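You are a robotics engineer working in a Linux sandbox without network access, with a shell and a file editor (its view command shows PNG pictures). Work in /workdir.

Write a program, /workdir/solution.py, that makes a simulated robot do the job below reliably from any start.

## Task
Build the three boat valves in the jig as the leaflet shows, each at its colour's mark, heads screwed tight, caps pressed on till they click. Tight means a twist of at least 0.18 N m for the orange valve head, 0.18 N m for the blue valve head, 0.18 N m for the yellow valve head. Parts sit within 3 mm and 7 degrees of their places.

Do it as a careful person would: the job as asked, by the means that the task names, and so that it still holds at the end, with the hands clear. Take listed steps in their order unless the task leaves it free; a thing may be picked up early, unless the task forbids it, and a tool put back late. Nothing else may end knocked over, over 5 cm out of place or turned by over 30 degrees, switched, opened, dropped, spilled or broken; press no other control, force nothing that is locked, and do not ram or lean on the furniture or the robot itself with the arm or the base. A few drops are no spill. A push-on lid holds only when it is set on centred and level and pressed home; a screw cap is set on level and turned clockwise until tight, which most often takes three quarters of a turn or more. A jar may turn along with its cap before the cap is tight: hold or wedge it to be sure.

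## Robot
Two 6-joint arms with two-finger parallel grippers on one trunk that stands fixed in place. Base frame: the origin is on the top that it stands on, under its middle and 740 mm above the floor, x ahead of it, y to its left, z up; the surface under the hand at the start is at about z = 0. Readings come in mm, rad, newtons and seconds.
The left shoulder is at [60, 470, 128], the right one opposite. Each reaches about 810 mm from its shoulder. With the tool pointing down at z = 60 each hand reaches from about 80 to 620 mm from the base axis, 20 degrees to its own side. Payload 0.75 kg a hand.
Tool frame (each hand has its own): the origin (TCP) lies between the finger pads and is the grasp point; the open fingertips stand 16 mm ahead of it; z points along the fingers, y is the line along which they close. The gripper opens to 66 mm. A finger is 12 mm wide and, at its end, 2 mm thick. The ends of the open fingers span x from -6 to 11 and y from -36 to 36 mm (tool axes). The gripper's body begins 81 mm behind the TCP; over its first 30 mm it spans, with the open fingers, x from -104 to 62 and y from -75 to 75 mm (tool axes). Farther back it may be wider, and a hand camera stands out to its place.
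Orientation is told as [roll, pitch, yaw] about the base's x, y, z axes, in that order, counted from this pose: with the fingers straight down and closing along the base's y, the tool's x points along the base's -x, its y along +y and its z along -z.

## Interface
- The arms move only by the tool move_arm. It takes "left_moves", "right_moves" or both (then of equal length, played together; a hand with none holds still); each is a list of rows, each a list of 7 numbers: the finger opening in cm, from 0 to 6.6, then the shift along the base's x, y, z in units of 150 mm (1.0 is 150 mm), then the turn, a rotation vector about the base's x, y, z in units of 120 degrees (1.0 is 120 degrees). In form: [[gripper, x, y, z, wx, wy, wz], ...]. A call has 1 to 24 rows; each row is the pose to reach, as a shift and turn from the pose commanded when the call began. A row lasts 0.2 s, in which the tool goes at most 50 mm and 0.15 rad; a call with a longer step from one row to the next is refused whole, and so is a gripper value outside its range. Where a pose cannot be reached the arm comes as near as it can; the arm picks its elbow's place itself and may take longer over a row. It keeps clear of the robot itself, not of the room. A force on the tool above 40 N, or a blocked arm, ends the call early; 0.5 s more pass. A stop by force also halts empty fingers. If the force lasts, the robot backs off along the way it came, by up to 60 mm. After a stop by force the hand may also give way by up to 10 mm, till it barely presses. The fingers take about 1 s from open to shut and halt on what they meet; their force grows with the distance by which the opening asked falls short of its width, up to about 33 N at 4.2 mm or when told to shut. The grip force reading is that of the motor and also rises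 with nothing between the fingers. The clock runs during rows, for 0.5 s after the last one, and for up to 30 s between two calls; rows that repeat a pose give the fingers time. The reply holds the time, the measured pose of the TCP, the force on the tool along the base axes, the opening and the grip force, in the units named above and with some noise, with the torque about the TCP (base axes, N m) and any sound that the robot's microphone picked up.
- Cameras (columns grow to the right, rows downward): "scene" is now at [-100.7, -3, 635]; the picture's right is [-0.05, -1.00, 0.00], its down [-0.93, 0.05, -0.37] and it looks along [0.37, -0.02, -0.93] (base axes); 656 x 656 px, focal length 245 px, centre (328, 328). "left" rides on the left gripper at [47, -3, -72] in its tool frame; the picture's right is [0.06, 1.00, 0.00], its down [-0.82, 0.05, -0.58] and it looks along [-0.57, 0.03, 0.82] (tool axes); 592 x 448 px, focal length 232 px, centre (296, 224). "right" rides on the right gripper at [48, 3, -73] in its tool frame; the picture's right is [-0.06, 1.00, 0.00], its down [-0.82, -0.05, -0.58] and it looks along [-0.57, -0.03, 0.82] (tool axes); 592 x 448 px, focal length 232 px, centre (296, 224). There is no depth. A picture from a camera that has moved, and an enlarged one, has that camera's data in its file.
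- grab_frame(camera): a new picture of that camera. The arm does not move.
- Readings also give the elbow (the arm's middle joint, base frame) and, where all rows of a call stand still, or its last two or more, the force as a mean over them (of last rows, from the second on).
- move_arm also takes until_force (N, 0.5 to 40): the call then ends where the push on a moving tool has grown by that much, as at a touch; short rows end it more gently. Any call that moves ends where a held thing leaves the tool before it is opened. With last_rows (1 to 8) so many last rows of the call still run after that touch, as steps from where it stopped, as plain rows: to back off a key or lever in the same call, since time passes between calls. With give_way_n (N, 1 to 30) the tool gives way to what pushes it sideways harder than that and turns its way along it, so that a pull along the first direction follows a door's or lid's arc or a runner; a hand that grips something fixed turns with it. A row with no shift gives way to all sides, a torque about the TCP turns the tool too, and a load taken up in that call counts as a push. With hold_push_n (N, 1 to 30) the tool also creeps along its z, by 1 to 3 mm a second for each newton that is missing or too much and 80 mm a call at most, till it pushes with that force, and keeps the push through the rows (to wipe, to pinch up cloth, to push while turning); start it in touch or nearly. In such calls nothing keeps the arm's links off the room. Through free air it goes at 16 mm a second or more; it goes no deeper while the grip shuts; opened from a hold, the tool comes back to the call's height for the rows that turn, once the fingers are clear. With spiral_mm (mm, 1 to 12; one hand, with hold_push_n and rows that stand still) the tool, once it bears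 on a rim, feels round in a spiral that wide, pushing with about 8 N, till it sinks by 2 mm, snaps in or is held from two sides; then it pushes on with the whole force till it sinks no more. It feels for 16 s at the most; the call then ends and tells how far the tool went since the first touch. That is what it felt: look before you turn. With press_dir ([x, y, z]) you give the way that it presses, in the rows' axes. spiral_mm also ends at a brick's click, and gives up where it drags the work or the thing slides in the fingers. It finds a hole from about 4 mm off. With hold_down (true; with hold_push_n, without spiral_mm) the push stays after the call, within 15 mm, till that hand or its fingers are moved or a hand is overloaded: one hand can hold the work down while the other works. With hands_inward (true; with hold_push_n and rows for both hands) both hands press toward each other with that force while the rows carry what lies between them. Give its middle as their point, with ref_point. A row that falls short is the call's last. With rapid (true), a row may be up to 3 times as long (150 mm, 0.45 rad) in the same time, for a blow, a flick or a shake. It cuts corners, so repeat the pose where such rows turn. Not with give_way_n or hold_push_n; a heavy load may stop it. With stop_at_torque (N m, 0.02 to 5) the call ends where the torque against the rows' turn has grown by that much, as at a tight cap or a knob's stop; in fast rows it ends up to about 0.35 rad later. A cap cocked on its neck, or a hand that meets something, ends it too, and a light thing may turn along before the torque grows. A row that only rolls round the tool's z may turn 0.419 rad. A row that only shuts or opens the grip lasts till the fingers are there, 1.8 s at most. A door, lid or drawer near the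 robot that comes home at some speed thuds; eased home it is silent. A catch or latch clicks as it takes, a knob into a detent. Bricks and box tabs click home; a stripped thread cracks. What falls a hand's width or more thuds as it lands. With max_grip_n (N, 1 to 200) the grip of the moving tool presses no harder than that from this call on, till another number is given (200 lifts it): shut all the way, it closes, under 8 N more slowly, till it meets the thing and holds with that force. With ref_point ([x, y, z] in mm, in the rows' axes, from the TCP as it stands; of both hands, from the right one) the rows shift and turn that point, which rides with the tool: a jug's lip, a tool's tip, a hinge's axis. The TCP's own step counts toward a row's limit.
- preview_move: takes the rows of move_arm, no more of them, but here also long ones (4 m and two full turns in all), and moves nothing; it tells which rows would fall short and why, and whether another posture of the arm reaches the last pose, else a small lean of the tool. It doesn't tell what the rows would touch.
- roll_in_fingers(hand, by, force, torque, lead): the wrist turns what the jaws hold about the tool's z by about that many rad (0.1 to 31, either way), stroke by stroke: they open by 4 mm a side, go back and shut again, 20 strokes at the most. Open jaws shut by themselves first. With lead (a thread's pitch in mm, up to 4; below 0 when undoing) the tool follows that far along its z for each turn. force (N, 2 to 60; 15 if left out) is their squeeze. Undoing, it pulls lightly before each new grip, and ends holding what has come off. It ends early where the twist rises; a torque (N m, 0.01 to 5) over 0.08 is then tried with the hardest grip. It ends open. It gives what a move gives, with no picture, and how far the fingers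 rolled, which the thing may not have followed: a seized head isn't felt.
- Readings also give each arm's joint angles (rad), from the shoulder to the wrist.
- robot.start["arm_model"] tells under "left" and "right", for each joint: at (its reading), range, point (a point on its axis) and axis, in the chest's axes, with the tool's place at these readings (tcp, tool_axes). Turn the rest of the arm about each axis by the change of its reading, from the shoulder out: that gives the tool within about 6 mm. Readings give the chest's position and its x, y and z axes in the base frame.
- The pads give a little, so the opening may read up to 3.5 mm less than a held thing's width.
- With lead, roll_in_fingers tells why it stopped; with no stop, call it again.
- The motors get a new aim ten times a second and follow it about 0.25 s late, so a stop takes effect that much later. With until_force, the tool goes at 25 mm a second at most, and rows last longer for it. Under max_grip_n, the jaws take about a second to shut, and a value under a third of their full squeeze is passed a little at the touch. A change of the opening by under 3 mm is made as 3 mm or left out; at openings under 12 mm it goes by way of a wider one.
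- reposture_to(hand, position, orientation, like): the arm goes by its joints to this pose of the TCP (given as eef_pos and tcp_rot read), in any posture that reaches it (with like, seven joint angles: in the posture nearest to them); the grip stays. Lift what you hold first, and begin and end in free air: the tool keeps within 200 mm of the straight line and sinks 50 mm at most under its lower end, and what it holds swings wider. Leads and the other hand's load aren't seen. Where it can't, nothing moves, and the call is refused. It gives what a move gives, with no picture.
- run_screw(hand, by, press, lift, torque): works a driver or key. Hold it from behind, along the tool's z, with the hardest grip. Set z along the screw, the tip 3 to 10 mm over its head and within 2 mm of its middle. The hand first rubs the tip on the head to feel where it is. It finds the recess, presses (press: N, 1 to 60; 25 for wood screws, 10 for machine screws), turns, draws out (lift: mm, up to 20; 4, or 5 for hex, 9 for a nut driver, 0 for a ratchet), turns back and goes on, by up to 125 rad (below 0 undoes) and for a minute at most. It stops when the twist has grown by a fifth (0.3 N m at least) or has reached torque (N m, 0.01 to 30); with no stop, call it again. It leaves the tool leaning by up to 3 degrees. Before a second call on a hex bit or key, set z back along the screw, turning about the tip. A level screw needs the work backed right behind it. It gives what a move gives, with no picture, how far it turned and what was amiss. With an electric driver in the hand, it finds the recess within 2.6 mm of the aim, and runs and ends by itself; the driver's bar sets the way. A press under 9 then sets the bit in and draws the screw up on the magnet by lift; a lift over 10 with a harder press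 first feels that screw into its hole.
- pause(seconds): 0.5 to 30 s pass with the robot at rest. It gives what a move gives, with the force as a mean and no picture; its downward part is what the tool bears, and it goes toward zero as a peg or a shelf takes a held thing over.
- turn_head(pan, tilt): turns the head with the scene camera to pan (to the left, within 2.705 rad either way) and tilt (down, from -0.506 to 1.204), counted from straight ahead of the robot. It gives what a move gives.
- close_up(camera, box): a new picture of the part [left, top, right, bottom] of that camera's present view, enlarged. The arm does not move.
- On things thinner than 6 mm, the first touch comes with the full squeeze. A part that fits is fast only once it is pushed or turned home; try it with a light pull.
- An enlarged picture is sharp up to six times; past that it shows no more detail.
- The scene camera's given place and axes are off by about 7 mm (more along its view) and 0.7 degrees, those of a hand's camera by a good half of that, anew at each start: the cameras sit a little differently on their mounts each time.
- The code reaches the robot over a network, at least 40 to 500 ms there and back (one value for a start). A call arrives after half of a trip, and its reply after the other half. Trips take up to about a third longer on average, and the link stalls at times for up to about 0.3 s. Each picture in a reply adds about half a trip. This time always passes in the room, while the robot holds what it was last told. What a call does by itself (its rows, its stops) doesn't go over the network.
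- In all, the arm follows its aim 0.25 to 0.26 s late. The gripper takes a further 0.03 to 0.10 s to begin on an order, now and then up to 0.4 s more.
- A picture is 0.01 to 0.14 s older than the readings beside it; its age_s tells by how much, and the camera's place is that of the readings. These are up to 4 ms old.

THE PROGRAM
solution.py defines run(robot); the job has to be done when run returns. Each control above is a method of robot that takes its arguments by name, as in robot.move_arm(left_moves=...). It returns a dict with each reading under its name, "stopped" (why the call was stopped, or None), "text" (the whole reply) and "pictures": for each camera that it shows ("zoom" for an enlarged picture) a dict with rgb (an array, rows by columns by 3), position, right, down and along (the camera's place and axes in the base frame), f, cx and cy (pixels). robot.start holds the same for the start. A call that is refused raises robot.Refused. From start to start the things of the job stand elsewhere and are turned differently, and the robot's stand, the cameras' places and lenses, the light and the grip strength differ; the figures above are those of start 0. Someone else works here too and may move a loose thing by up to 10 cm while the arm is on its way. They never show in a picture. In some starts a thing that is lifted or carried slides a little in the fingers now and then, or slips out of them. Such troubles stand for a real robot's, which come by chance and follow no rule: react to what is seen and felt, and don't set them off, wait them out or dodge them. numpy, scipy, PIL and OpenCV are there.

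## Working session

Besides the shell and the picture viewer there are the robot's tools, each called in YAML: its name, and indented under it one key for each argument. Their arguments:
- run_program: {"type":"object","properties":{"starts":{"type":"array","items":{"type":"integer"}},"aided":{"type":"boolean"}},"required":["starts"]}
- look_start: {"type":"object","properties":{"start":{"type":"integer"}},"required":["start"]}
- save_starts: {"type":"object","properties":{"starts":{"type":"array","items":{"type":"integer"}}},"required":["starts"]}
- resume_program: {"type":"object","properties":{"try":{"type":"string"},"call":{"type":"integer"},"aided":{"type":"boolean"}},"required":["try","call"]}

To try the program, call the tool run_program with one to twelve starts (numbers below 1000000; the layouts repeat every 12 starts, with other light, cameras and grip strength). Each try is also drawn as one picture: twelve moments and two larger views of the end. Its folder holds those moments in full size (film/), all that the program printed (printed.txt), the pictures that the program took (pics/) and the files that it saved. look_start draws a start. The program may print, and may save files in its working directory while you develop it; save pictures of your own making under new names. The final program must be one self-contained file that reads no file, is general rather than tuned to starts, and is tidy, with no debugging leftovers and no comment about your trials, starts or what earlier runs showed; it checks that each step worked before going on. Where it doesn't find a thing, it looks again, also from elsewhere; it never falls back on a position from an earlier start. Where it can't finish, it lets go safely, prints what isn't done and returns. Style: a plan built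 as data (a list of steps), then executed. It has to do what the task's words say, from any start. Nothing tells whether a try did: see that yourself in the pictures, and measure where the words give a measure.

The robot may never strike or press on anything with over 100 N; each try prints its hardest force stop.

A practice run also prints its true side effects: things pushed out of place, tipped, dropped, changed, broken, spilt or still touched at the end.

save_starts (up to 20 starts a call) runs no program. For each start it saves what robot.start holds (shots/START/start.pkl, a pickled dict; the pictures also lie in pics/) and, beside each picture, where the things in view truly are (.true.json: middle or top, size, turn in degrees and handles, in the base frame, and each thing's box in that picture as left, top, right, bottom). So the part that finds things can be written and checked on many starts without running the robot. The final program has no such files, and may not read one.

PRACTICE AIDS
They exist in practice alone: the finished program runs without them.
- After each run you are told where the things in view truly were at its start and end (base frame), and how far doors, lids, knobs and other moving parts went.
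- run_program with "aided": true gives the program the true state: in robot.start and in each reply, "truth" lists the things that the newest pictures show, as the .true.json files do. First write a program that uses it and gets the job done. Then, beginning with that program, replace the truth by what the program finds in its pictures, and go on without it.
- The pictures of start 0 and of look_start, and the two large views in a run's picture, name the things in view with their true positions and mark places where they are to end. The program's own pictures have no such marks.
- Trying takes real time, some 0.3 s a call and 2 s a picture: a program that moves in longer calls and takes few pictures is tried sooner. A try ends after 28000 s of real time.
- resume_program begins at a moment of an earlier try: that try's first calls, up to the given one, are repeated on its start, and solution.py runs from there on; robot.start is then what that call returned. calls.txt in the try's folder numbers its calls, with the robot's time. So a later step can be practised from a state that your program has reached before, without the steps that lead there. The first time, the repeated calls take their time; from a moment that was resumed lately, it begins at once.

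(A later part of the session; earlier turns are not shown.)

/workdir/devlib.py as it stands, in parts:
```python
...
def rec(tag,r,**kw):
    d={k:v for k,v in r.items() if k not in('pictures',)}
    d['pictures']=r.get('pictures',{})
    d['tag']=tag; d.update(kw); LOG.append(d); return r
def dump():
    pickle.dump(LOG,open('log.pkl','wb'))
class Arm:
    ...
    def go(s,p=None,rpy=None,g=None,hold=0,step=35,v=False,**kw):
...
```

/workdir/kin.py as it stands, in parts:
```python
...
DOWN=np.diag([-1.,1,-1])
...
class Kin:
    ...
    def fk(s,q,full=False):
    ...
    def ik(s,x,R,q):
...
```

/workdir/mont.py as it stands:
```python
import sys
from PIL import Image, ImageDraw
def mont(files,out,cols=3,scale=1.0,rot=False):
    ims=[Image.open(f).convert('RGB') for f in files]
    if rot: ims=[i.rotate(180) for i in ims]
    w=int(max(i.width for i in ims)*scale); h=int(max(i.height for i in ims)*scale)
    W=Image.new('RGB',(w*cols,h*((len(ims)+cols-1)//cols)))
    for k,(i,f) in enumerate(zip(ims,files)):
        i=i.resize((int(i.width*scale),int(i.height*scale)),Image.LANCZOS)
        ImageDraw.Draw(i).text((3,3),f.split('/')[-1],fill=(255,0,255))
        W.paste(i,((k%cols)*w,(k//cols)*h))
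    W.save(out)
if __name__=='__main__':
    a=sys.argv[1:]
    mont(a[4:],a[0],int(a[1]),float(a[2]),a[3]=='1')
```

```bash
cd /workdir; cat > an5.py <<'EOF'
from kin import *
import sys
from scipy.optimize import least_squares
L=pickle.load(open(sys.argv[1],'rb'))
for side in('left','right'):
    K=Kin(L[0],side); X=[];Y=[];Js=[];Q=[];W_=[]
    for d in L:
        if d['tag']!='move' or d['side']!=side: continue
        s=side; q=np.array(d[s+'_joint angles'])[J]
        qr=K.ik(np.array(d[s+'_eef_pos']),Rot.from_euler('xyz',d[s+'_tcp_rot']).as_matrix()@DOWN,q)
        qc=K.ik(d['cp'],d['cR']@DOWN,q)
        Jc=K.fk(qr,True)[2]; W=np.r_[np.array(d[s+'_contact_force'])/1000,d[s+'_torque']]
        Ji=np.linalg.inv(Jc)
        X.append(qc-qr); Y.append(Jc[:3].T@W[:3]); Js.append(np.c_[Ji[:,:3],Ji[:,3:]@d['cR']]); Q.append(qr); W_.append(W*[1000,1000,1000,1,1,1])
    X=np.array(X);Y=np.array(Y);Js=np.array(Js);Q=np.array(Q);W_=np.array(W_)
    dq=np.diff(Q,axis=0); M=np.abs(dq)>.008; S=np.sign(dq)
    def res(z):
        lag=(X+Js@z[:6])[1:]
        return np.r_[((lag-S*z[6:12]-z[12:18])[M])*1000,z[12:18]*1000*[3,.1,.1,3,1,3]]
    o=least_squares(res,np.zeros(18),x_scale=np.r_[1,1,1,np.ones(15)*.001])
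    print(side,'cmd0 offset',o.x[:3],o.x[3:6]*1000,'start rot',np.array(L[0][side+'_tcp_rot'])*1000,'b',o.x[6:12]*1000,'bias',o.x[12:]*1000,'rms',o.fun.std())
    lag=X+Js@o.x[:6]
    for j in range(6):
        print(j,'+',np.round(lag[1:][dq[:,j]>.008,j]*1000).astype(int),'-',np.round(lag[1:][dq[:,j]<-.008,j]*1000).astype(int),'tau fit',np.polyfit(lag[:,j],Y[:,j],1),np.corrcoef(lag[:,j],Y[:,j])[0,1].round(2))
    if side=='left':
      for i in range(0,len(X),3): print(np.round(lag[i]*1000).astype(int),Y[i],W_[i])
EOF
python3 an5.py runs/005_start1/log.pkl
```

```text
left cmd0 offset [-0.19 -0.67  4.76] [-12.88 -13.78  -2.46] start rot [ 9. 12. -3.] b [ 0.95 12.25  7.31  2.36  4.55  2.76] bias [  1.58 -14.39  -6.76  -1.1   -2.31   0.06] rms 3.759755070294381
0 + [5 3 5 4] - [-1  2  1  5  0  5] tau fit [-4.98 -0.01] -0.07
1 + [-5 -1 -3  0 -3  0] - [-26 -27 -35 -35 -25 -20 -19] tau fit [-4.4   0.05] -0.08
2 + [  2   2  -2  -1   4   1   3   6   3   0 -14] - [ -9 -11 -13 -19 -16 -25  -5] tau fit [-133.32   -0.8 ] -0.84
3 + [-1  2 -1  1  0] - [-5 -7] tau fit [-1.73 -0.01] -0.05
4 + [ 1  4  2  7  0 -1  1] - [ -9  -5  -7  -8  -5  -9 -13   0] tau fit [46.31  0.03] 0.28
5 + [ 1 -2  3  1  3  8  7] - [ 2 -4 -4 -2 -7 -5 -2 -2  0] tau fit [ 0.02 -0.  ] 0.31
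[  4  -1 -16  -3  -9   1] [0.14 0.01 1.36 0.06 1.02 0.  ] [-2.6   4.4   0.3   0.11  0.06  0.  ]
[  5  -3 -13  -4  -7   1] [-0.08  0.06  1.06 -0.03  0.77  0.  ] [-1.6   3.5   0.1   0.09  0.05  0.  ]
[  5 -14   4   0  -8   2] [-0.05 -0.64 -1.15 -0.02 -0.57 -0.  ] [ 1.4  -2.5   1.2   0.02 -0.01 -0.01]
[ -4 -21 -13  -2  -4  -3] [-0.16  0.6   0.38 -0.07  0.01 -0.  ] [ 0.3   0.2  -1.3   0.   -0.02  0.  ]
[  4 -19  -4  -3 -10  -1] [-0.25  0.07 -0.59 -0.1  -0.48 -0.  ] [ 1.6  -1.9  -0.3   0.1   0.06 -0.04]
[ -2 -28   1   4  -1  -7] [ 0.02  0.19 -1.45  0.01 -1.19 -0.  ] [ 2.7  -5.3  -0.8  -0.06 -0.03 -0.01]
[ -3 -30   2   4 -14  -5] [ 0.21  0.47 -0.44  0.09 -0.56 -0.  ] [ 0.9  -2.7  -1.2   0.07  0.02  0.  ]
[  2 -24  -2   1  -3   1] [ 0.25  0.13 -0.85  0.11 -0.71 -0.  ] [ 1.1  -3.4  -0.5  -0.14 -0.08 -0.01]
[-3  2 -2  2 -5 -1] [-0.39 -1.08 -0.82 -0.16 -0.12 -0.  ] [ 1.   -0.1   2.3   0.14  0.02  0.  ]
[ -1 -13   3  -4 -12   4] [ 0.47 -0.16 -0.23  0.2  -0.1  -0.  ] [-0.7  -0.9   0.3   0.04  0.05  0.01]
[  3 -27 -13  -2   1  -3] [-0.45  0.99  0.49 -0.2  -0.13 -0.  ] [ 1.2   0.   -2.3  -0.09 -0.09  0.04]
[  3  -3 -16  -4   2   1] [0.2  1.32 2.53 0.08 1.95 0.  ] [-4.    8.9  -1.5  -0.15 -0.06 -0.03]
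[  5 -35   3  -5  -9   3] [ 0.22 -0.31 -1.58  0.08 -1.21 -0.  ] [ 2.1  -5.7  -0.1   0.1   0.03  0.01]
[ -2 -34   1   2  -5  -5] [ 0.16  0.46 -0.94  0.06 -1.03 -0.  ] [ 1.8  -4.8  -1.5  -0.1  -0.06  0.02]
[  0 -20   0   1  -1  -2] [ 0.22  0.33 -1.1   0.11 -0.92 -0.  ] [ 1.8  -4.3  -0.8  -0.11 -0.11 -0.01]
[  6 -10  -5   2  -2   1] [-0.04 -0.02 -0.2  -0.03 -0.12 -0.  ] [ 0.6   0.    0.3  -0.04 -0.01 -0.01]
right cmd0 offset [-1.59  0.82  8.27] [ 19.31 -14.19   5.46] start rot [-14.  10.   2.] b [ 0.37 10.11  5.49  4.12  2.59  3.07] bias [  2.09 -16.54  -4.19  -0.19  -5.22   0.03] rms 3.2330933703662192
0 + [4 4 4 3 6] - [2 5 3 5] tau fit [12.67 -0.09] 0.08
1 + [ -1  -5 -10  -7  -9] - [-30 -35 -31 -25 -24 -15] tau fit [6.46 0.44] 0.1
2 + [ 5  4 -2  0  2  6 -5] - [-14  -6  -7 -16  -8  -8  -8] tau fit [-174.48   -0.5 ] -0.83
3 + [3 2 5 4] - [ -2  -2 -10] tau fit [ 7.55 -0.02] 0.3
4 + [-6 -3  1 -4 -5 -2 -4 -1 -3] - [-11 -10  -8  -5  -5 -10] tau fit [127.34   0.68] 0.4
5 + [2 2 3 4 6 3] - [-4 -3 -5 -4 -1 -4  0] tau fit [0.09 0.  ] 0.42
```

```bash
cd /workdir; cat > exp.py <<'EOF'
def zoom_at(A,P,half):
    pic=A.pic()
    d=np.array(P)-pic['position']; z=d@pic['along']
    u=pic['cx']+pic['f']*(d@pic['right'])/z; v=pic['cy']+pic['f']*(d@pic['down'])/z
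    h=max(50,pic['f']*half/z)
    A.pic([u-h,v-h*.75,u+h,v+h*.75])
def run(robot):
    rec('start',robot.start)
    L=Arm(robot,'left'); R=Arm(robot,'right')
    R.go([320,-400,240],[0,0,0])
    for P,h in (([227,264,17],55),([431,204,13],30),([375,47,4],40)):
        L.go([P[0]-60,P[1],140],[0,-.5,0])
        L.go([P[0]-50,P[1],70],[0,-.5,0]); zoom_at(L,np.array(P)+[-12,-8,0],h)
    L.go([300,100,200],[0,0,0])
    L.go([200,230,150],[0,0,1.57])
    for g in (6.6,4.5,2.0,0):
        L.go(g=g,hold=5); L.pic(); 
        if g in(6.6,0): L.pic([170,130,400,250])
    L.go([300,60,200],[0,0,0],g=6.6)
    for P,h in (([381,-145,14],45),([251,-276,8],35)):
        R.go([P[0]-60,P[1],140],[0,-.5,0])
        R.go([P[0]-50,P[1],70],[0,-.5,0]); zoom_at(R,P,h)
    R.go([250,-250,230],[0,0,0])
    R.go([300,-140,200],[0.9,0,0])
    R.go([300,-140,200],Rot.from_euler('x',0.9)*Rot.from_euler('z',1.57)); R.pic()
    L.go([300,60,200],[0,0,1.57],g=4); R.pic()
    dump()
EOF
cat devlib.py exp.py > solution.py
```

```text
(no output)
```

run_program:
  starts: [1]
  aided: true

```text
start 1: the program ran to its end; ended at 50 s after 40 calls; force stops 0; side effects: none; picture: runs/006_start1/film.png
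truly, at the start (base frame, mm): orange valve base middle [181.0, 94.0, 17.0], turned 12.0 degrees; white poppet middle [413.0, 131.0, 13.0], turned -43.0 degrees; black seal middle [360.0, 285.0, 4.0], turned 55.0 degrees; blue valve base middle [532.0, 446.0, 17.0], turned 129.0 degrees; white poppet middle [431.0, 204.0, 13.0], turned -2.0 degrees; black seal middle [375.0, 47.0, 4.0], turned -4.0 degrees; yellow valve base middle [227.0, 264.0, 17.0], turned 141.0 degrees; white poppet middle [343.0, 401.0, 13.0], turned -50.0 degrees; black seal middle [265.0, 361.0, 4.0], turned -143.0 degrees; orange valve head middle [381.0, -145.0, 14.0], turned -168.0 degrees; orange dust cap middle [251.0, -276.0, 8.0], turned 128.0 degrees; blue valve head middle [112.0, -260.0, 14.0], turned 113.0 degrees; blue dust cap middle [320.0, -331.0, 8.0], turned 118.0 degrees; yellow valve head middle [168.0, -182.0, 14.0], turned -100.0 degrees; yellow dust cap middle [159.0, -347.0, 8.0], turned -61.0 degrees; leaflet middle [630.0, -6.0, 133.0], turned -91.0 degrees
truly, at the end (base frame, mm): orange valve base middle [181.0, 94.0, 17.0], turned 12.0 degrees; white poppet middle [413.0, 131.0, 13.0], turned -43.0 degrees; black seal middle [360.0, 285.0, 4.0], turned 55.0 degrees; blue valve base middle [532.0, 446.0, 17.0], turned 129.0 degrees; white poppet middle [431.0, 204.0, 13.0], turned -2.0 degrees; black seal middle [375.0, 47.0, 4.0], turned -4.0 degrees; yellow valve base middle [227.0, 264.0, 17.0], turned 141.0 degrees; white poppet middle [343.0, 401.0, 13.0], turned -50.0 degrees; black seal middle [265.0, 361.0, 4.0], turned -143.0 degrees; orange valve head middle [381.0, -145.0, 14.0], turned -168.0 degrees; orange dust cap middle [251.0, -276.0,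 8.0], turned 128.0 degrees; blue valve head middle [112.0, -260.0, 14.0], turned 113.0 degrees; blue dust cap middle [320.0, -331.0, 8.0], turned 118.0 degrees; yellow valve head middle [168.0, -182.0, 14.0], turned -100.0 degrees; yellow dust cap middle [159.0, -347.0, 8.0], turned -61.0 degrees; leaflet middle [630.0, -6.0, 133.0], turned -91.0 degrees
```

```bash
cd /workdir; P=runs/006_start1/pics; ls $P/*.png | xargs -n1 basename | tr '\n' ' '; python3 mont.py pics/m.png 3 1 1 $(ls $P/*_zoom.png | sed -n '1,3p;6,7p') $(ls $P/*_right.png | tail -1);  python3 mont.py pics/m2.png 2 1.4 0 $(ls $P/*_zoom.png | sed -n '4,5p')
```

```text
000_left.png 000_right.png 000_scene.png 005_left.png 006_zoom.png 009_left.png 010_zoom.png 014_left.png 015_zoom.png 020_left.png 021_zoom.png 023_left.png 026_left.png 028_left.png 029_zoom.png 034_right.png 035_zoom.png 039_right.png 040_zoom.png 045_right.png 048_right.png 
```

View /workdir/pics/m.png

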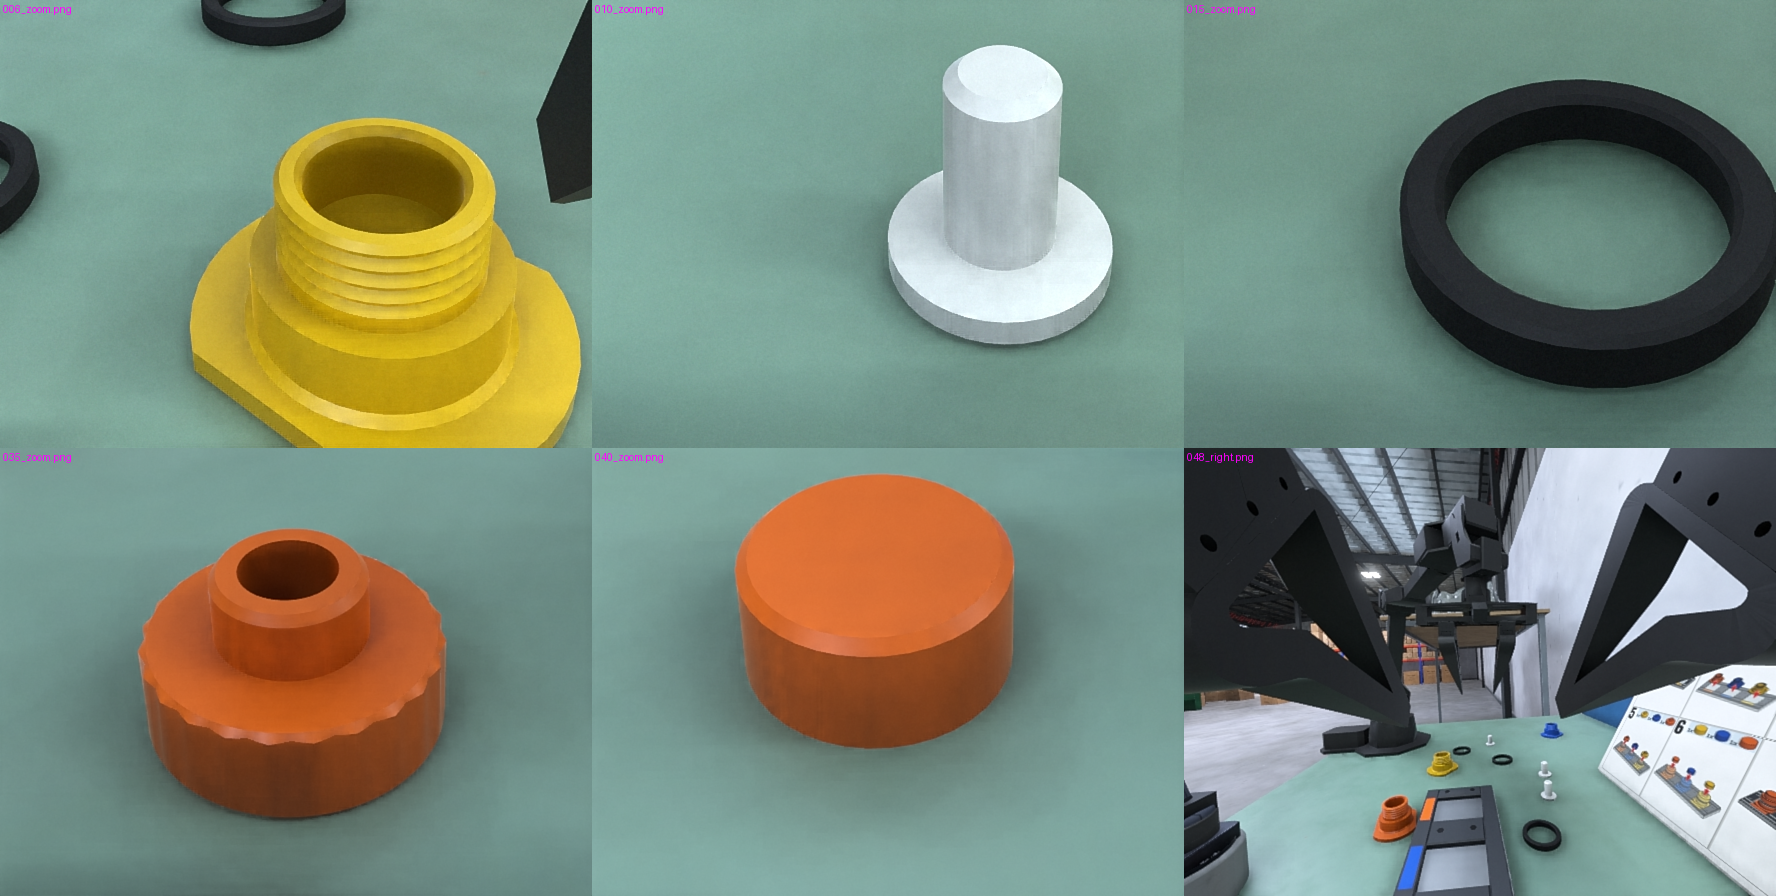

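View /workdir/pics/m2.png

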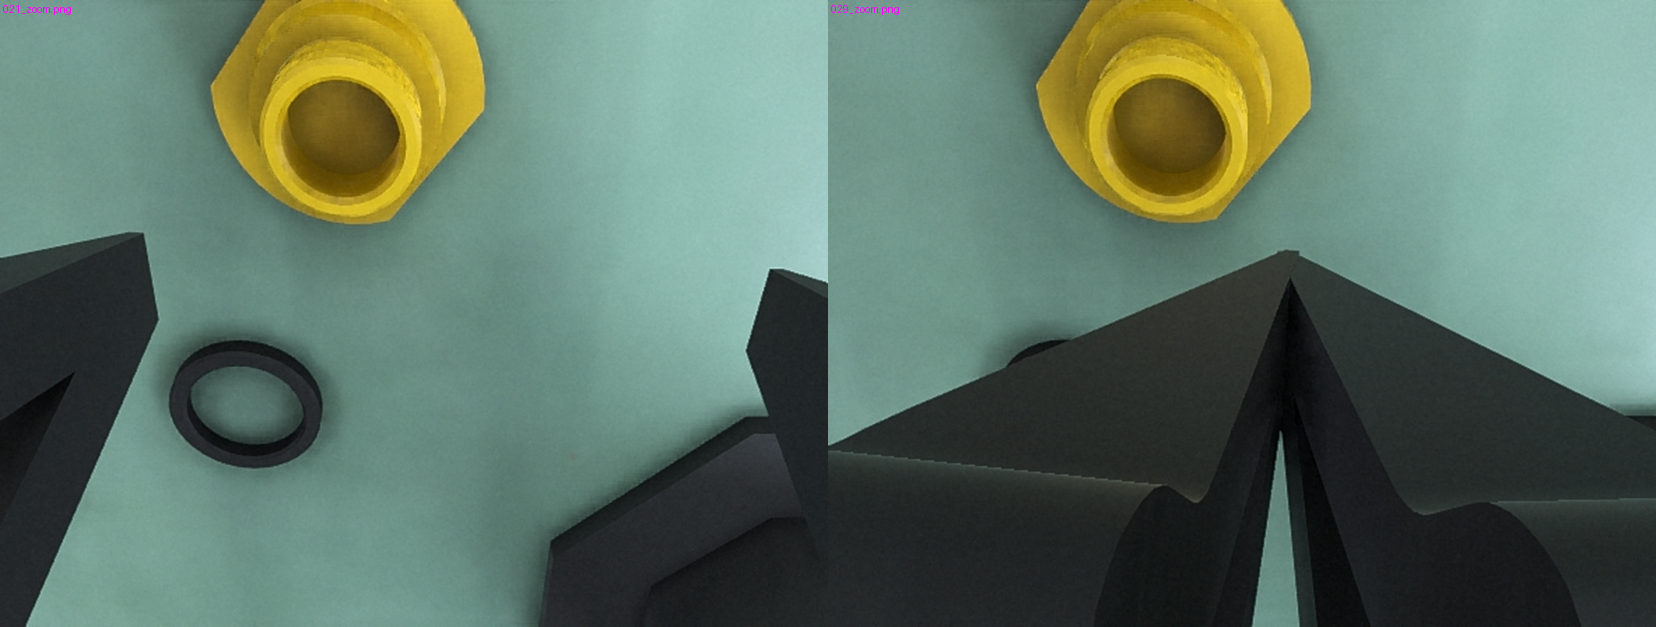

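```bash
cd /workdir; cat > an6.py <<'EOF'
from kin import *
import cv2, json
from PIL import Image
from scipy.optimize import least_squares
from scipy.ndimage import map_coordinates
def load(f):
    c=json.load(open(f+'.json')); c['rgb']=np.array(Image.open(f+'.png').convert('RGB')); return c
# hand-picked extreme points (in the 180-degree turned montage tiles): near point, far point of each circle along the axis line
P6='runs/006_start1/pics/'
PROF={
 'base':([(33,0),(33,4),(23.5,4),(22,5.5),(22,16),(17.3,16),(17.3,32.5),(16,34),(14.5,34),(13,32.5),(13,16),(0,16)],'006_zoom',(385,186,34)),
 'poppet':([(12,0),(12,3),(6,3),(6,24.3),(4.3,26),(0,26)],'010_zoom',(1001-592,70,26)),
 'seal':([(23.5,0),(23.5,7),(22.5,8),(19.3,8),(18.3,7),(18.3,0)],'015_zoom',(1590-1184,203,8)),
 'head':([(24.2,0),(24.2,16.5),(23,18),(12.5,18),(12.5,26.5),(11,28),(7.7,28),(7.7,18)],'035_zoom',(288,570-448,28)),
 'cap':([(17.5,0),(17.5,14.5),(16,16),(0,16)],'040_zoom',(873-592,553-448,16))}
def proj(p,R,t,P):
    Q=P@R.T+t
    return np.c_[p['cx']+p['f']*Q[:,0]/Q[:,2],p['cy']+p['f']*Q[:,1]/Q[:,2]]
def inside(prof,P):
    poly=np.array(list(prof)+([(0,0)] if prof[-1][0]==0 else [(prof[-1][0],0)]),np.float32)
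    r=np.hypot(P[...,0],P[...,1]); z=P[...,2]; c=np.zeros(r.shape,bool)
    for (a,b),(d,e) in zip(poly,np.roll(poly,-1,0)):
        if b!=e: c^=((b>z)!=(e>z))&(r<a+(z-b)*(d-a)/(e-b))
    return c
def at(img,uv): return np.stack([map_coordinates(img[...,k],[uv[...,1]-.5,uv[...,0]-.5],order=1,mode='nearest') for k in range(3)],-1)
out=[]
for name,(prof,f,(u,v,z)) in PROF.items():
    p=load(P6+f); prof=np.array(prof,float); u=592-u; v=448-v
    img=cv2.GaussianBlur(p['rgb'].astype(np.float32),(0,0),1.2)
    Rc=np.c_[p['right'],p['down'],p['along']]
    R=Rc.T@Rot.from_rotvec(-np.radians([3.6,1.8,0] if name in('base','poppet','seal') else [1.2,1.6,0])).as_matrix()
    d=np.array([(u-p['cx'])/p['f'],(v-p['cy'])/p['f'],1]); dw=R.T@d
    t=d*(z-p['position'][2]-(-2 if name in('base','poppet','seal') else 9))/dw[2]-R[:,2]*z
    ph=np.linspace(0,2*np.pi,90,endpoint=False)
    idx=np.array([i for i in range(len(prof)) if prof[i,0]>0 for _ in ph]); PH=np.tile(ph,len(idx)//len(ph))
    def pts(pr): return np.c_[pr[idx,0]*np.cos(PH),pr[idx,0]*np.sin(PH),pr[idx,1]]
    T=np.c_[-np.sin(PH),np.cos(PH),0*PH]; prof0=prof.copy()
    for rng in(20,14,10,8,6,5,5,4,4,3,3,3):
        P=pts(prof); C=-R.T@t; D=C-P; D/=np.linalg.norm(D,axis=1)[:,None]
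        vis=~inside(prof,P[:,None]+D[:,None]*np.arange(.5,50,.5)[None,:,None]).any(1)
        uu=proj(p,R,t,P); tt=proj(p,R,t,P+T*.01)-uu; tt/=np.linalg.norm(tt,axis=1)[:,None]; n=np.c_[tt[:,1],-tt[:,0]]
        s=np.arange(-rng,rng+.01,.25); uv=uu[:,None]+n[:,None]*s[None,:,None]
        g=np.linalg.norm(at(img,uv+n[:,None]*.7)-at(img,uv-n[:,None]*.7),axis=-1)
        i=(g*np.exp(-.5*(s/rng)**2)).argmax(1); gm=g[np.arange(len(i)),i]; ok=vis&(i>0)&(i<len(s)-1)&(gm>4)&(uu[:,0]>3)&(uu[:,0]<589)&(uu[:,1]>3)&(uu[:,1]<445)
        um=uu+n*s[i][:,None]; w=np.minimum(gm/20,1)
        def res(x):
            pr=prof0+x[5:].reshape(-1,2)
            r=(((proj(p,R@Rot.from_rotvec([x[0],x[1],0]).as_matrix(),t+x[2:5],pts(pr))-um)*n).sum(1)*w)[ok]
            W=np.full(prof.shape,1. if rng<9 else 30); W[0]=30; W[prof0[:,1]==prof0[:,1].max(),1]=30
            if name=='head': W[0,0]=1
            dv=np.diff(prof0,axis=0)==0
            return np.r_[r/np.sqrt(1+(r/(rng/4))**2)**.5,((pr-prof0)*W).ravel(),np.diff(pr,axis=0)[dv]*30]
        x=least_squares(res,np.r_[np.zeros(5),(prof-prof0).ravel()]).x
        R=R@Rot.from_rotvec([x[0],x[1],0]).as_matrix(); t=t+x[2:5]; prof=prof0+x[5:].reshape(-1,2)
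    print(name,np.round(prof,1).tolist(),'cam',-R.T@t)
    im=cv2.resize(p['rgb'],None,fx=1.5,fy=1.5)
    for a in proj(p,R,t,pts(prof))[vis]: cv2.circle(im,(int(a[0]*1.5*16-8),int(a[1]*1.5*16-8)),14,(255,0,255),-1,cv2.LINE_AA,4)
    c=proj(p,R,t,np.array([[0,0,prof[:,1].max()/2]]))[0]*1.5; x0=int(np.clip(c[0]-300,0,288)); y0=int(np.clip(c[1]-270,0,132))
    out.append(im[y0:y0+540,x0:x0+600][::-1,::-1])
out.append(out[0]*0)
Image.fromarray(np.vstack([np.hstack(out[:3]),np.hstack(out[3:])])).save('pics/m.png')
EOF
python3 an6.py
```

```text
base [[33.0, 0.0], [33.0, 5.7], [23.4, 5.7], [23.5, 5.8], [23.5, 13.8], [17.6, 13.8], [17.6, 31.1], [17.5, 34.0], [17.5, 34.0], [12.8, 33.5], [12.8, 15.6], [0.0, 15.6]] cam [-105.54   12.03  114.66]
poppet [[12.1, 0.0], [12.2, 3.4], [6.1, 3.4], [6.1, 24.4], [4.6, 26.0], [0.0, 26.0]] cam [-113.12    8.91  114.11]
seal [[23.5, 0.0], [23.5, 7.0], [24.7, 8.0], [19.0, 8.0], [19.0, 8.0], [19.0, 1.6]] cam [-116.39   10.93  115.71]
head [[24.5, 0.0], [24.6, 15.2], [23.8, 16.4], [12.8, 16.4], [12.8, 26.4], [11.5, 28.0], [8.1, 28.0], [8.1, 16.1]] cam [-137.64    0.39  123.89]
cap [[17.5, 0.0], [17.5, 14.4], [16.1, 16.0], [0.0, 16.0]] cam [-137.72    1.78  125.26]
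```

View /workdir/pics/m.png

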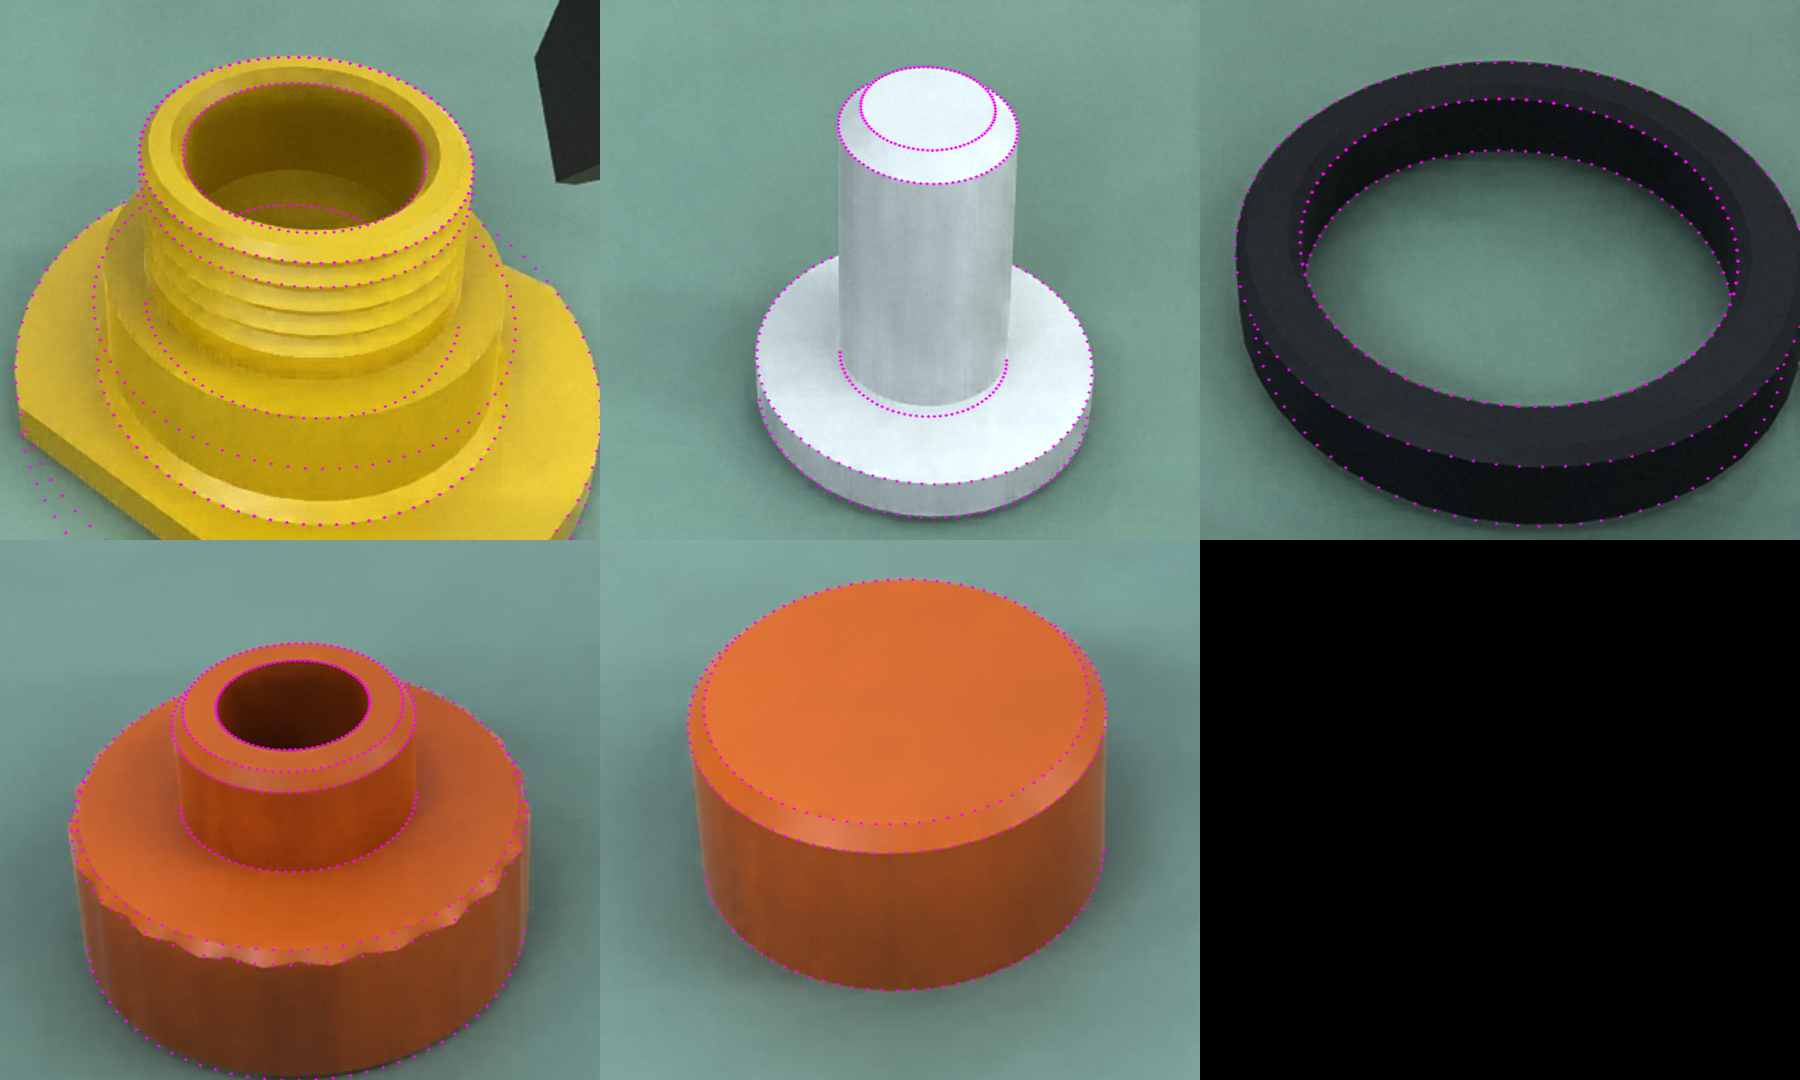

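```bash
cd /workdir; python3 - <<'EOF'
s=open('an6.py').read()
s=s.replace("[(33,0),(33,4),(23.5,4),(22,5.5),(22,16),(17.3,16),(17.3,32.5),(16,34),(14.5,34),(13,32.5),(13,16),(0,16)]","[(33,0),(33,5),(23.5,5),(22,6.5),(22,18),(17,18),(17,32.8),(15.8,34),(14.2,34),(13,32.8),(13,20),(0,20)]")
s=s.replace("[(12,0),(12,3),(6,3),(6,24.3),(4.3,26),(0,26)]","[(12,0),(12,4),(6,4),(6,24.5),(4.5,26),(0,26)]")
s=s.replace("[(23.5,0),(23.5,7),(22.5,8),(19.3,8),(18.3,7),(18.3,0)]","[(23.5,0),(23.5,7.2),(22.7,8),(19.7,8),(18.5,6.8),(18.5,1.2),(19.7,0)]")
s=s.replace("[(24.2,0),(24.2,16.5),(23,18),(12.5,18),(12.5,26.5),(11,28),(7.7,28),(7.7,18)]","[(24.2,0),(24.2,15),(23.3,16),(12.7,16),(12.7,26.5),(11.3,28),(8,28),(8,16)]")
s=s.replace("for rng in(20,14,10,8,6,5,5,4,4,3,3,3)","for rng in(20,14,14,10,10,9,9,9,4,4,3,3,3)")
s=s.replace("uu=proj(p,R,t,P);","if name=='base': vis&=~((idx<2)&(abs(P[:,0]*np.cos(np.radians(141))+P[:,1]*np.sin(np.radians(141)))>26))\n        uu=proj(p,R,t,P);")
s=s.replace("x0=int(np.clip","im=(255*(im/255.)**(.5 if name=='seal' else 1)).astype(np.uint8); x0=int(np.clip").replace("Image.fromarray(np.vstack([np.hstack(out[:3]),np.hstack(out[3:])]))","Image.fromarray(np.hstack(out[:3]))")
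open('an6.py','w').write(s)
EOF
python3 an6.py
```

```text
base [[33.0, 0.0], [33.0, 4.9], [23.5, 4.9], [22.0, 6.4], [22.0, 17.9], [17.5, 17.9], [17.5, 32.9], [16.5, 34.0], [14.1, 34.0], [12.9, 32.5], [12.9, 20.0], [0.0, 20.0]] cam [-106.26   12.14  113.07]
poppet [[12.1, 0.0], [12.2, 3.4], [6.1, 3.4], [6.1, 24.4], [4.6, 26.0], [0.0, 26.0]] cam [-113.13    8.93  114.11]
seal [[23.5, 0.0], [23.5, 6.2], [22.9, 8.0], [19.4, 8.0], [18.4, 6.8], [18.4, 0.8], [19.5, -0.2]] cam [-113.57   10.71  109.06]
head [[24.6, 0.0], [24.6, 15.3], [24.7, 15.4], [12.2, 15.5], [12.3, 25.9], [11.5, 28.0], [8.1, 28.0], [8.1, 16.0]] cam [-137.25    0.37  124.89]
cap [[17.5, 0.0], [17.5, 14.4], [16.1, 16.0], [0.0, 16.0]] cam [-137.72    1.75  125.26]
```

View /workdir/pics/m.png

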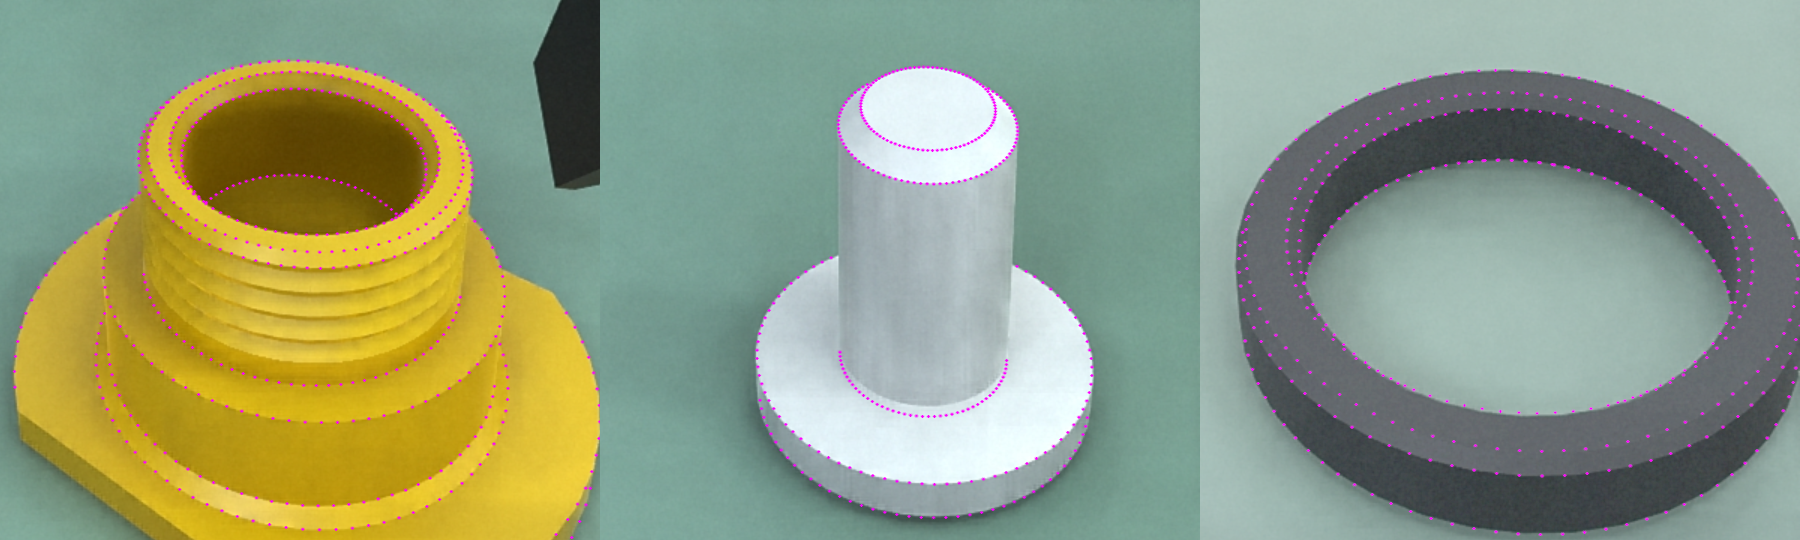

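```bash
cd /workdir; cat > an7.py <<'EOF'
from kin import *
import cv2
from PIL import Image
from scipy.optimize import least_squares
from scipy.ndimage import map_coordinates
def mount(st,side,p):
    tp=np.array(st[side+'_eef_pos']); tR=Rot.from_euler('xyz',st[side+'_tcp_rot']).as_matrix()@DOWN
    return Rot.from_matrix(tR.T@np.c_[p['right'],p['down'],p['along']]).as_matrix(),tR.T@(p['position']-tp)
V=[];M=[]
for i in range(12):
    st=pickle.load(open(f'shots/{i}/start.pkl','rb'))
    for side in('left','right'):
        p=st['pictures'][side]; M.append(mount(st,side,p)); V.append(dict(p=p,w=66,m=len(M)-1))
        if i<4: print(i,side,M[-1][1],p['f'],np.degrees(Rot.from_matrix(M[-1][0]).as_rotvec()))
for f in('runs/005_start1/log.pkl','runs/006_start1/log.pkl'):
    L=[d for d in pickle.load(open(f,'rb')) if d['tag']=='pic']
    for d in (L[-4:-1] if '005' in f else L[6:10]):
        V.append(dict(p=list(d['pictures'].values())[0],w=d['state']['left_grip_width'],m=2))
def at(img,uv): return map_coordinates(img,[uv[...,1]-.5,uv[...,0]-.5],order=1,mode='nearest')
def model(g,w):
    c1=np.array([g[0],w/2+g[1],g[2]]); c2=np.array([g[3],w/2+g[4],g[5]]); a=np.array([g[6],g[7],-1]); b=np.array([g[8],g[9],-1])
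    P=[];T=[]
    for s in np.linspace(4,30,12): P.append(c1+[0,g[10],0]+a*s); T.append(-a)
    for s in np.linspace(.2,.8,8): P.append(c1+(c2-c1)*s); T.append(c2-c1)
    for s in np.linspace(4,30,12): P.append(c2+b*s); T.append(b)
    P=np.array(P);T=np.array(T)
    return np.r_[P,P*[1,-1,1]],np.r_[T,-T*[1,-1,1]]
def proj(p,m,x,P):
    Q=(P-m[1]-x[:3])@(m[0]@Rot.from_rotvec(x[3:]).as_matrix())
    return np.c_[p['cx']+p['f']*Q[:,0]/Q[:,2],p['cy']+p['f']*Q[:,1]/Q[:,2]]
g=np.array([6,0,16,-6,0,16,.25,.5,-.25,0.02,1.]); X=np.zeros((len(M),6))
for v in V: v['img']=cv2.GaussianBlur(v['p']['rgb'].astype(np.float32).max(2),(0,0),.8)
for it,rng in enumerate((22,18,14,10,8,5,3,2,2)):
    for v in V:
        P,T=model(g,v['w']); m=M[v['m']]; x=X[v['m']]; u=proj(v['p'],m,x,P); t=proj(v['p'],m,x,P+T*1e-3)-u; t/=np.linalg.norm(t,axis=1)[:,None]; n=np.c_[-t[:,1],t[:,0]]
        k=v['p']['f']/232; s=np.arange(-rng*k,rng*k+.01,.25); uv=u[:,None]+n[:,None]*s[None,:,None]
        gr=(at(v['img'],uv+n[:,None]*.5)-at(v['img'],uv-n[:,None]*.5))*(at(v['img'],uv-n[:,None]*2.5)<80)
        i=gr.argmax(1); v['ok']=(i>0)&(i<len(s)-1)&(gr.max(1)>15)&(u[:,0]>3)&(u[:,0]<589)&(u[:,1]<445); v['n']=n; v['u']=u+n*s[i][:,None]
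    def res(z):
        gg=z[:11]; XX=z[11:].reshape(-1,6); out=[(((proj(v['p'],M[v['m']],XX[v['m']],model(gg,v['w'])[0])-v['u'])*v['n']).sum(1))[v['ok']]/(v['p']['f']/232) for v in V]
        r=np.concatenate(out); r=r/(1+(r/(rng/5))**2)**.25
        return np.r_[r/.5,(XX/[3,3,3,.005,.005,.005]).ravel(),(gg-[6,0,16,-6,0,16,.25,.5,-.25,0.02,1.])/([1,.3,1,1,.3,1,.3,.3,.3,.3,1] if it<4 else 10)]
    o=least_squares(res,np.r_[g,X.ravel()],max_nfev=6); g=o.x[:11]; X=o.x[11:].reshape(-1,6)
print('g',np.round(g,3).tolist(),'rms',np.sqrt(np.mean(o.fun[:-11-X.size]**2))*.5,[int(v['ok'].sum()) for v in V]); print(np.c_[X[:,:3],np.degrees(X[:,3:])][:8],X[:,:3].std(0))
v=V[2]; im=v['p']['rgb'].copy()
for a in proj(v['p'],M[2],X[2],model(g,66)[0]): cv2.circle(im,(int(a[0]),int(a[1])),1,(255,0,255),-1)
Image.fromarray(im).save('pics/m.png')
EOF
time python3 an7.py
```

```text
0 left [ 47.31  -3.56 -72.48] 232.1 [-27.88 -26.4   83.69]
0 right [ 46.99   3.67 -72.44] 232.1 [-26.77 -28.51  90.17]
1 left [ 48.08  -3.38 -73.76] 232.1 [-28.07 -26.49  83.65]
1 right [ 46.72   3.37 -72.89] 232.1 [-26.88 -28.57  90.21]
2 left [ 48.42  -3.05 -73.66] 232.1 [-28.06 -26.51  83.7 ]
2 right [ 46.84   3.18 -72.81] 232.1 [-26.79 -28.65  90.25]
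3 left [ 48.22  -2.61 -73.67] 232.1 [-28.03 -26.54  83.64]
3 right [ 46.95   2.61 -72.91] 232.1 [-26.78 -28.61  90.19]
g [7.794, -0.034, 16.701, -1.614, -0.205, 16.262, 0.21, 0.408, -0.373, 0.106, 2.352] rms 0.2043935214451486 [62, 61, 64, 63, 64, 62, 60, 64, 64, 64, 64, 62, 63, 64, 64, 61, 62, 63, 64, 62, 64, 64, 63, 64, 64, 64, 64, 54, 35, 55, 60]
[[ 5.71  0.24 -7.73 -0.14  0.18 -0.21]
 [-1.61 -0.35  1.42  0.01 -0.18  0.32]
 [-5.54  0.58  7.44  0.05 -0.01  0.  ]
 [ 0.72  1.35 -4.91  0.03 -0.02 -0.12]
 [-1.23  6.3   3.58  0.14  0.41 -0.76]
 [-2.16 -0.29  3.1  -0.08 -0.03  0.31]
 [-4.09  1.5   6.96 -0.34  0.14 -0.24]
 [ 7.91  1.39 -4.67 -0.07 -0.13 -0.09]] [3.66 2.23 4.57]
real	0m35.485s
user	0m41.011s
sys	0m0.178s
```

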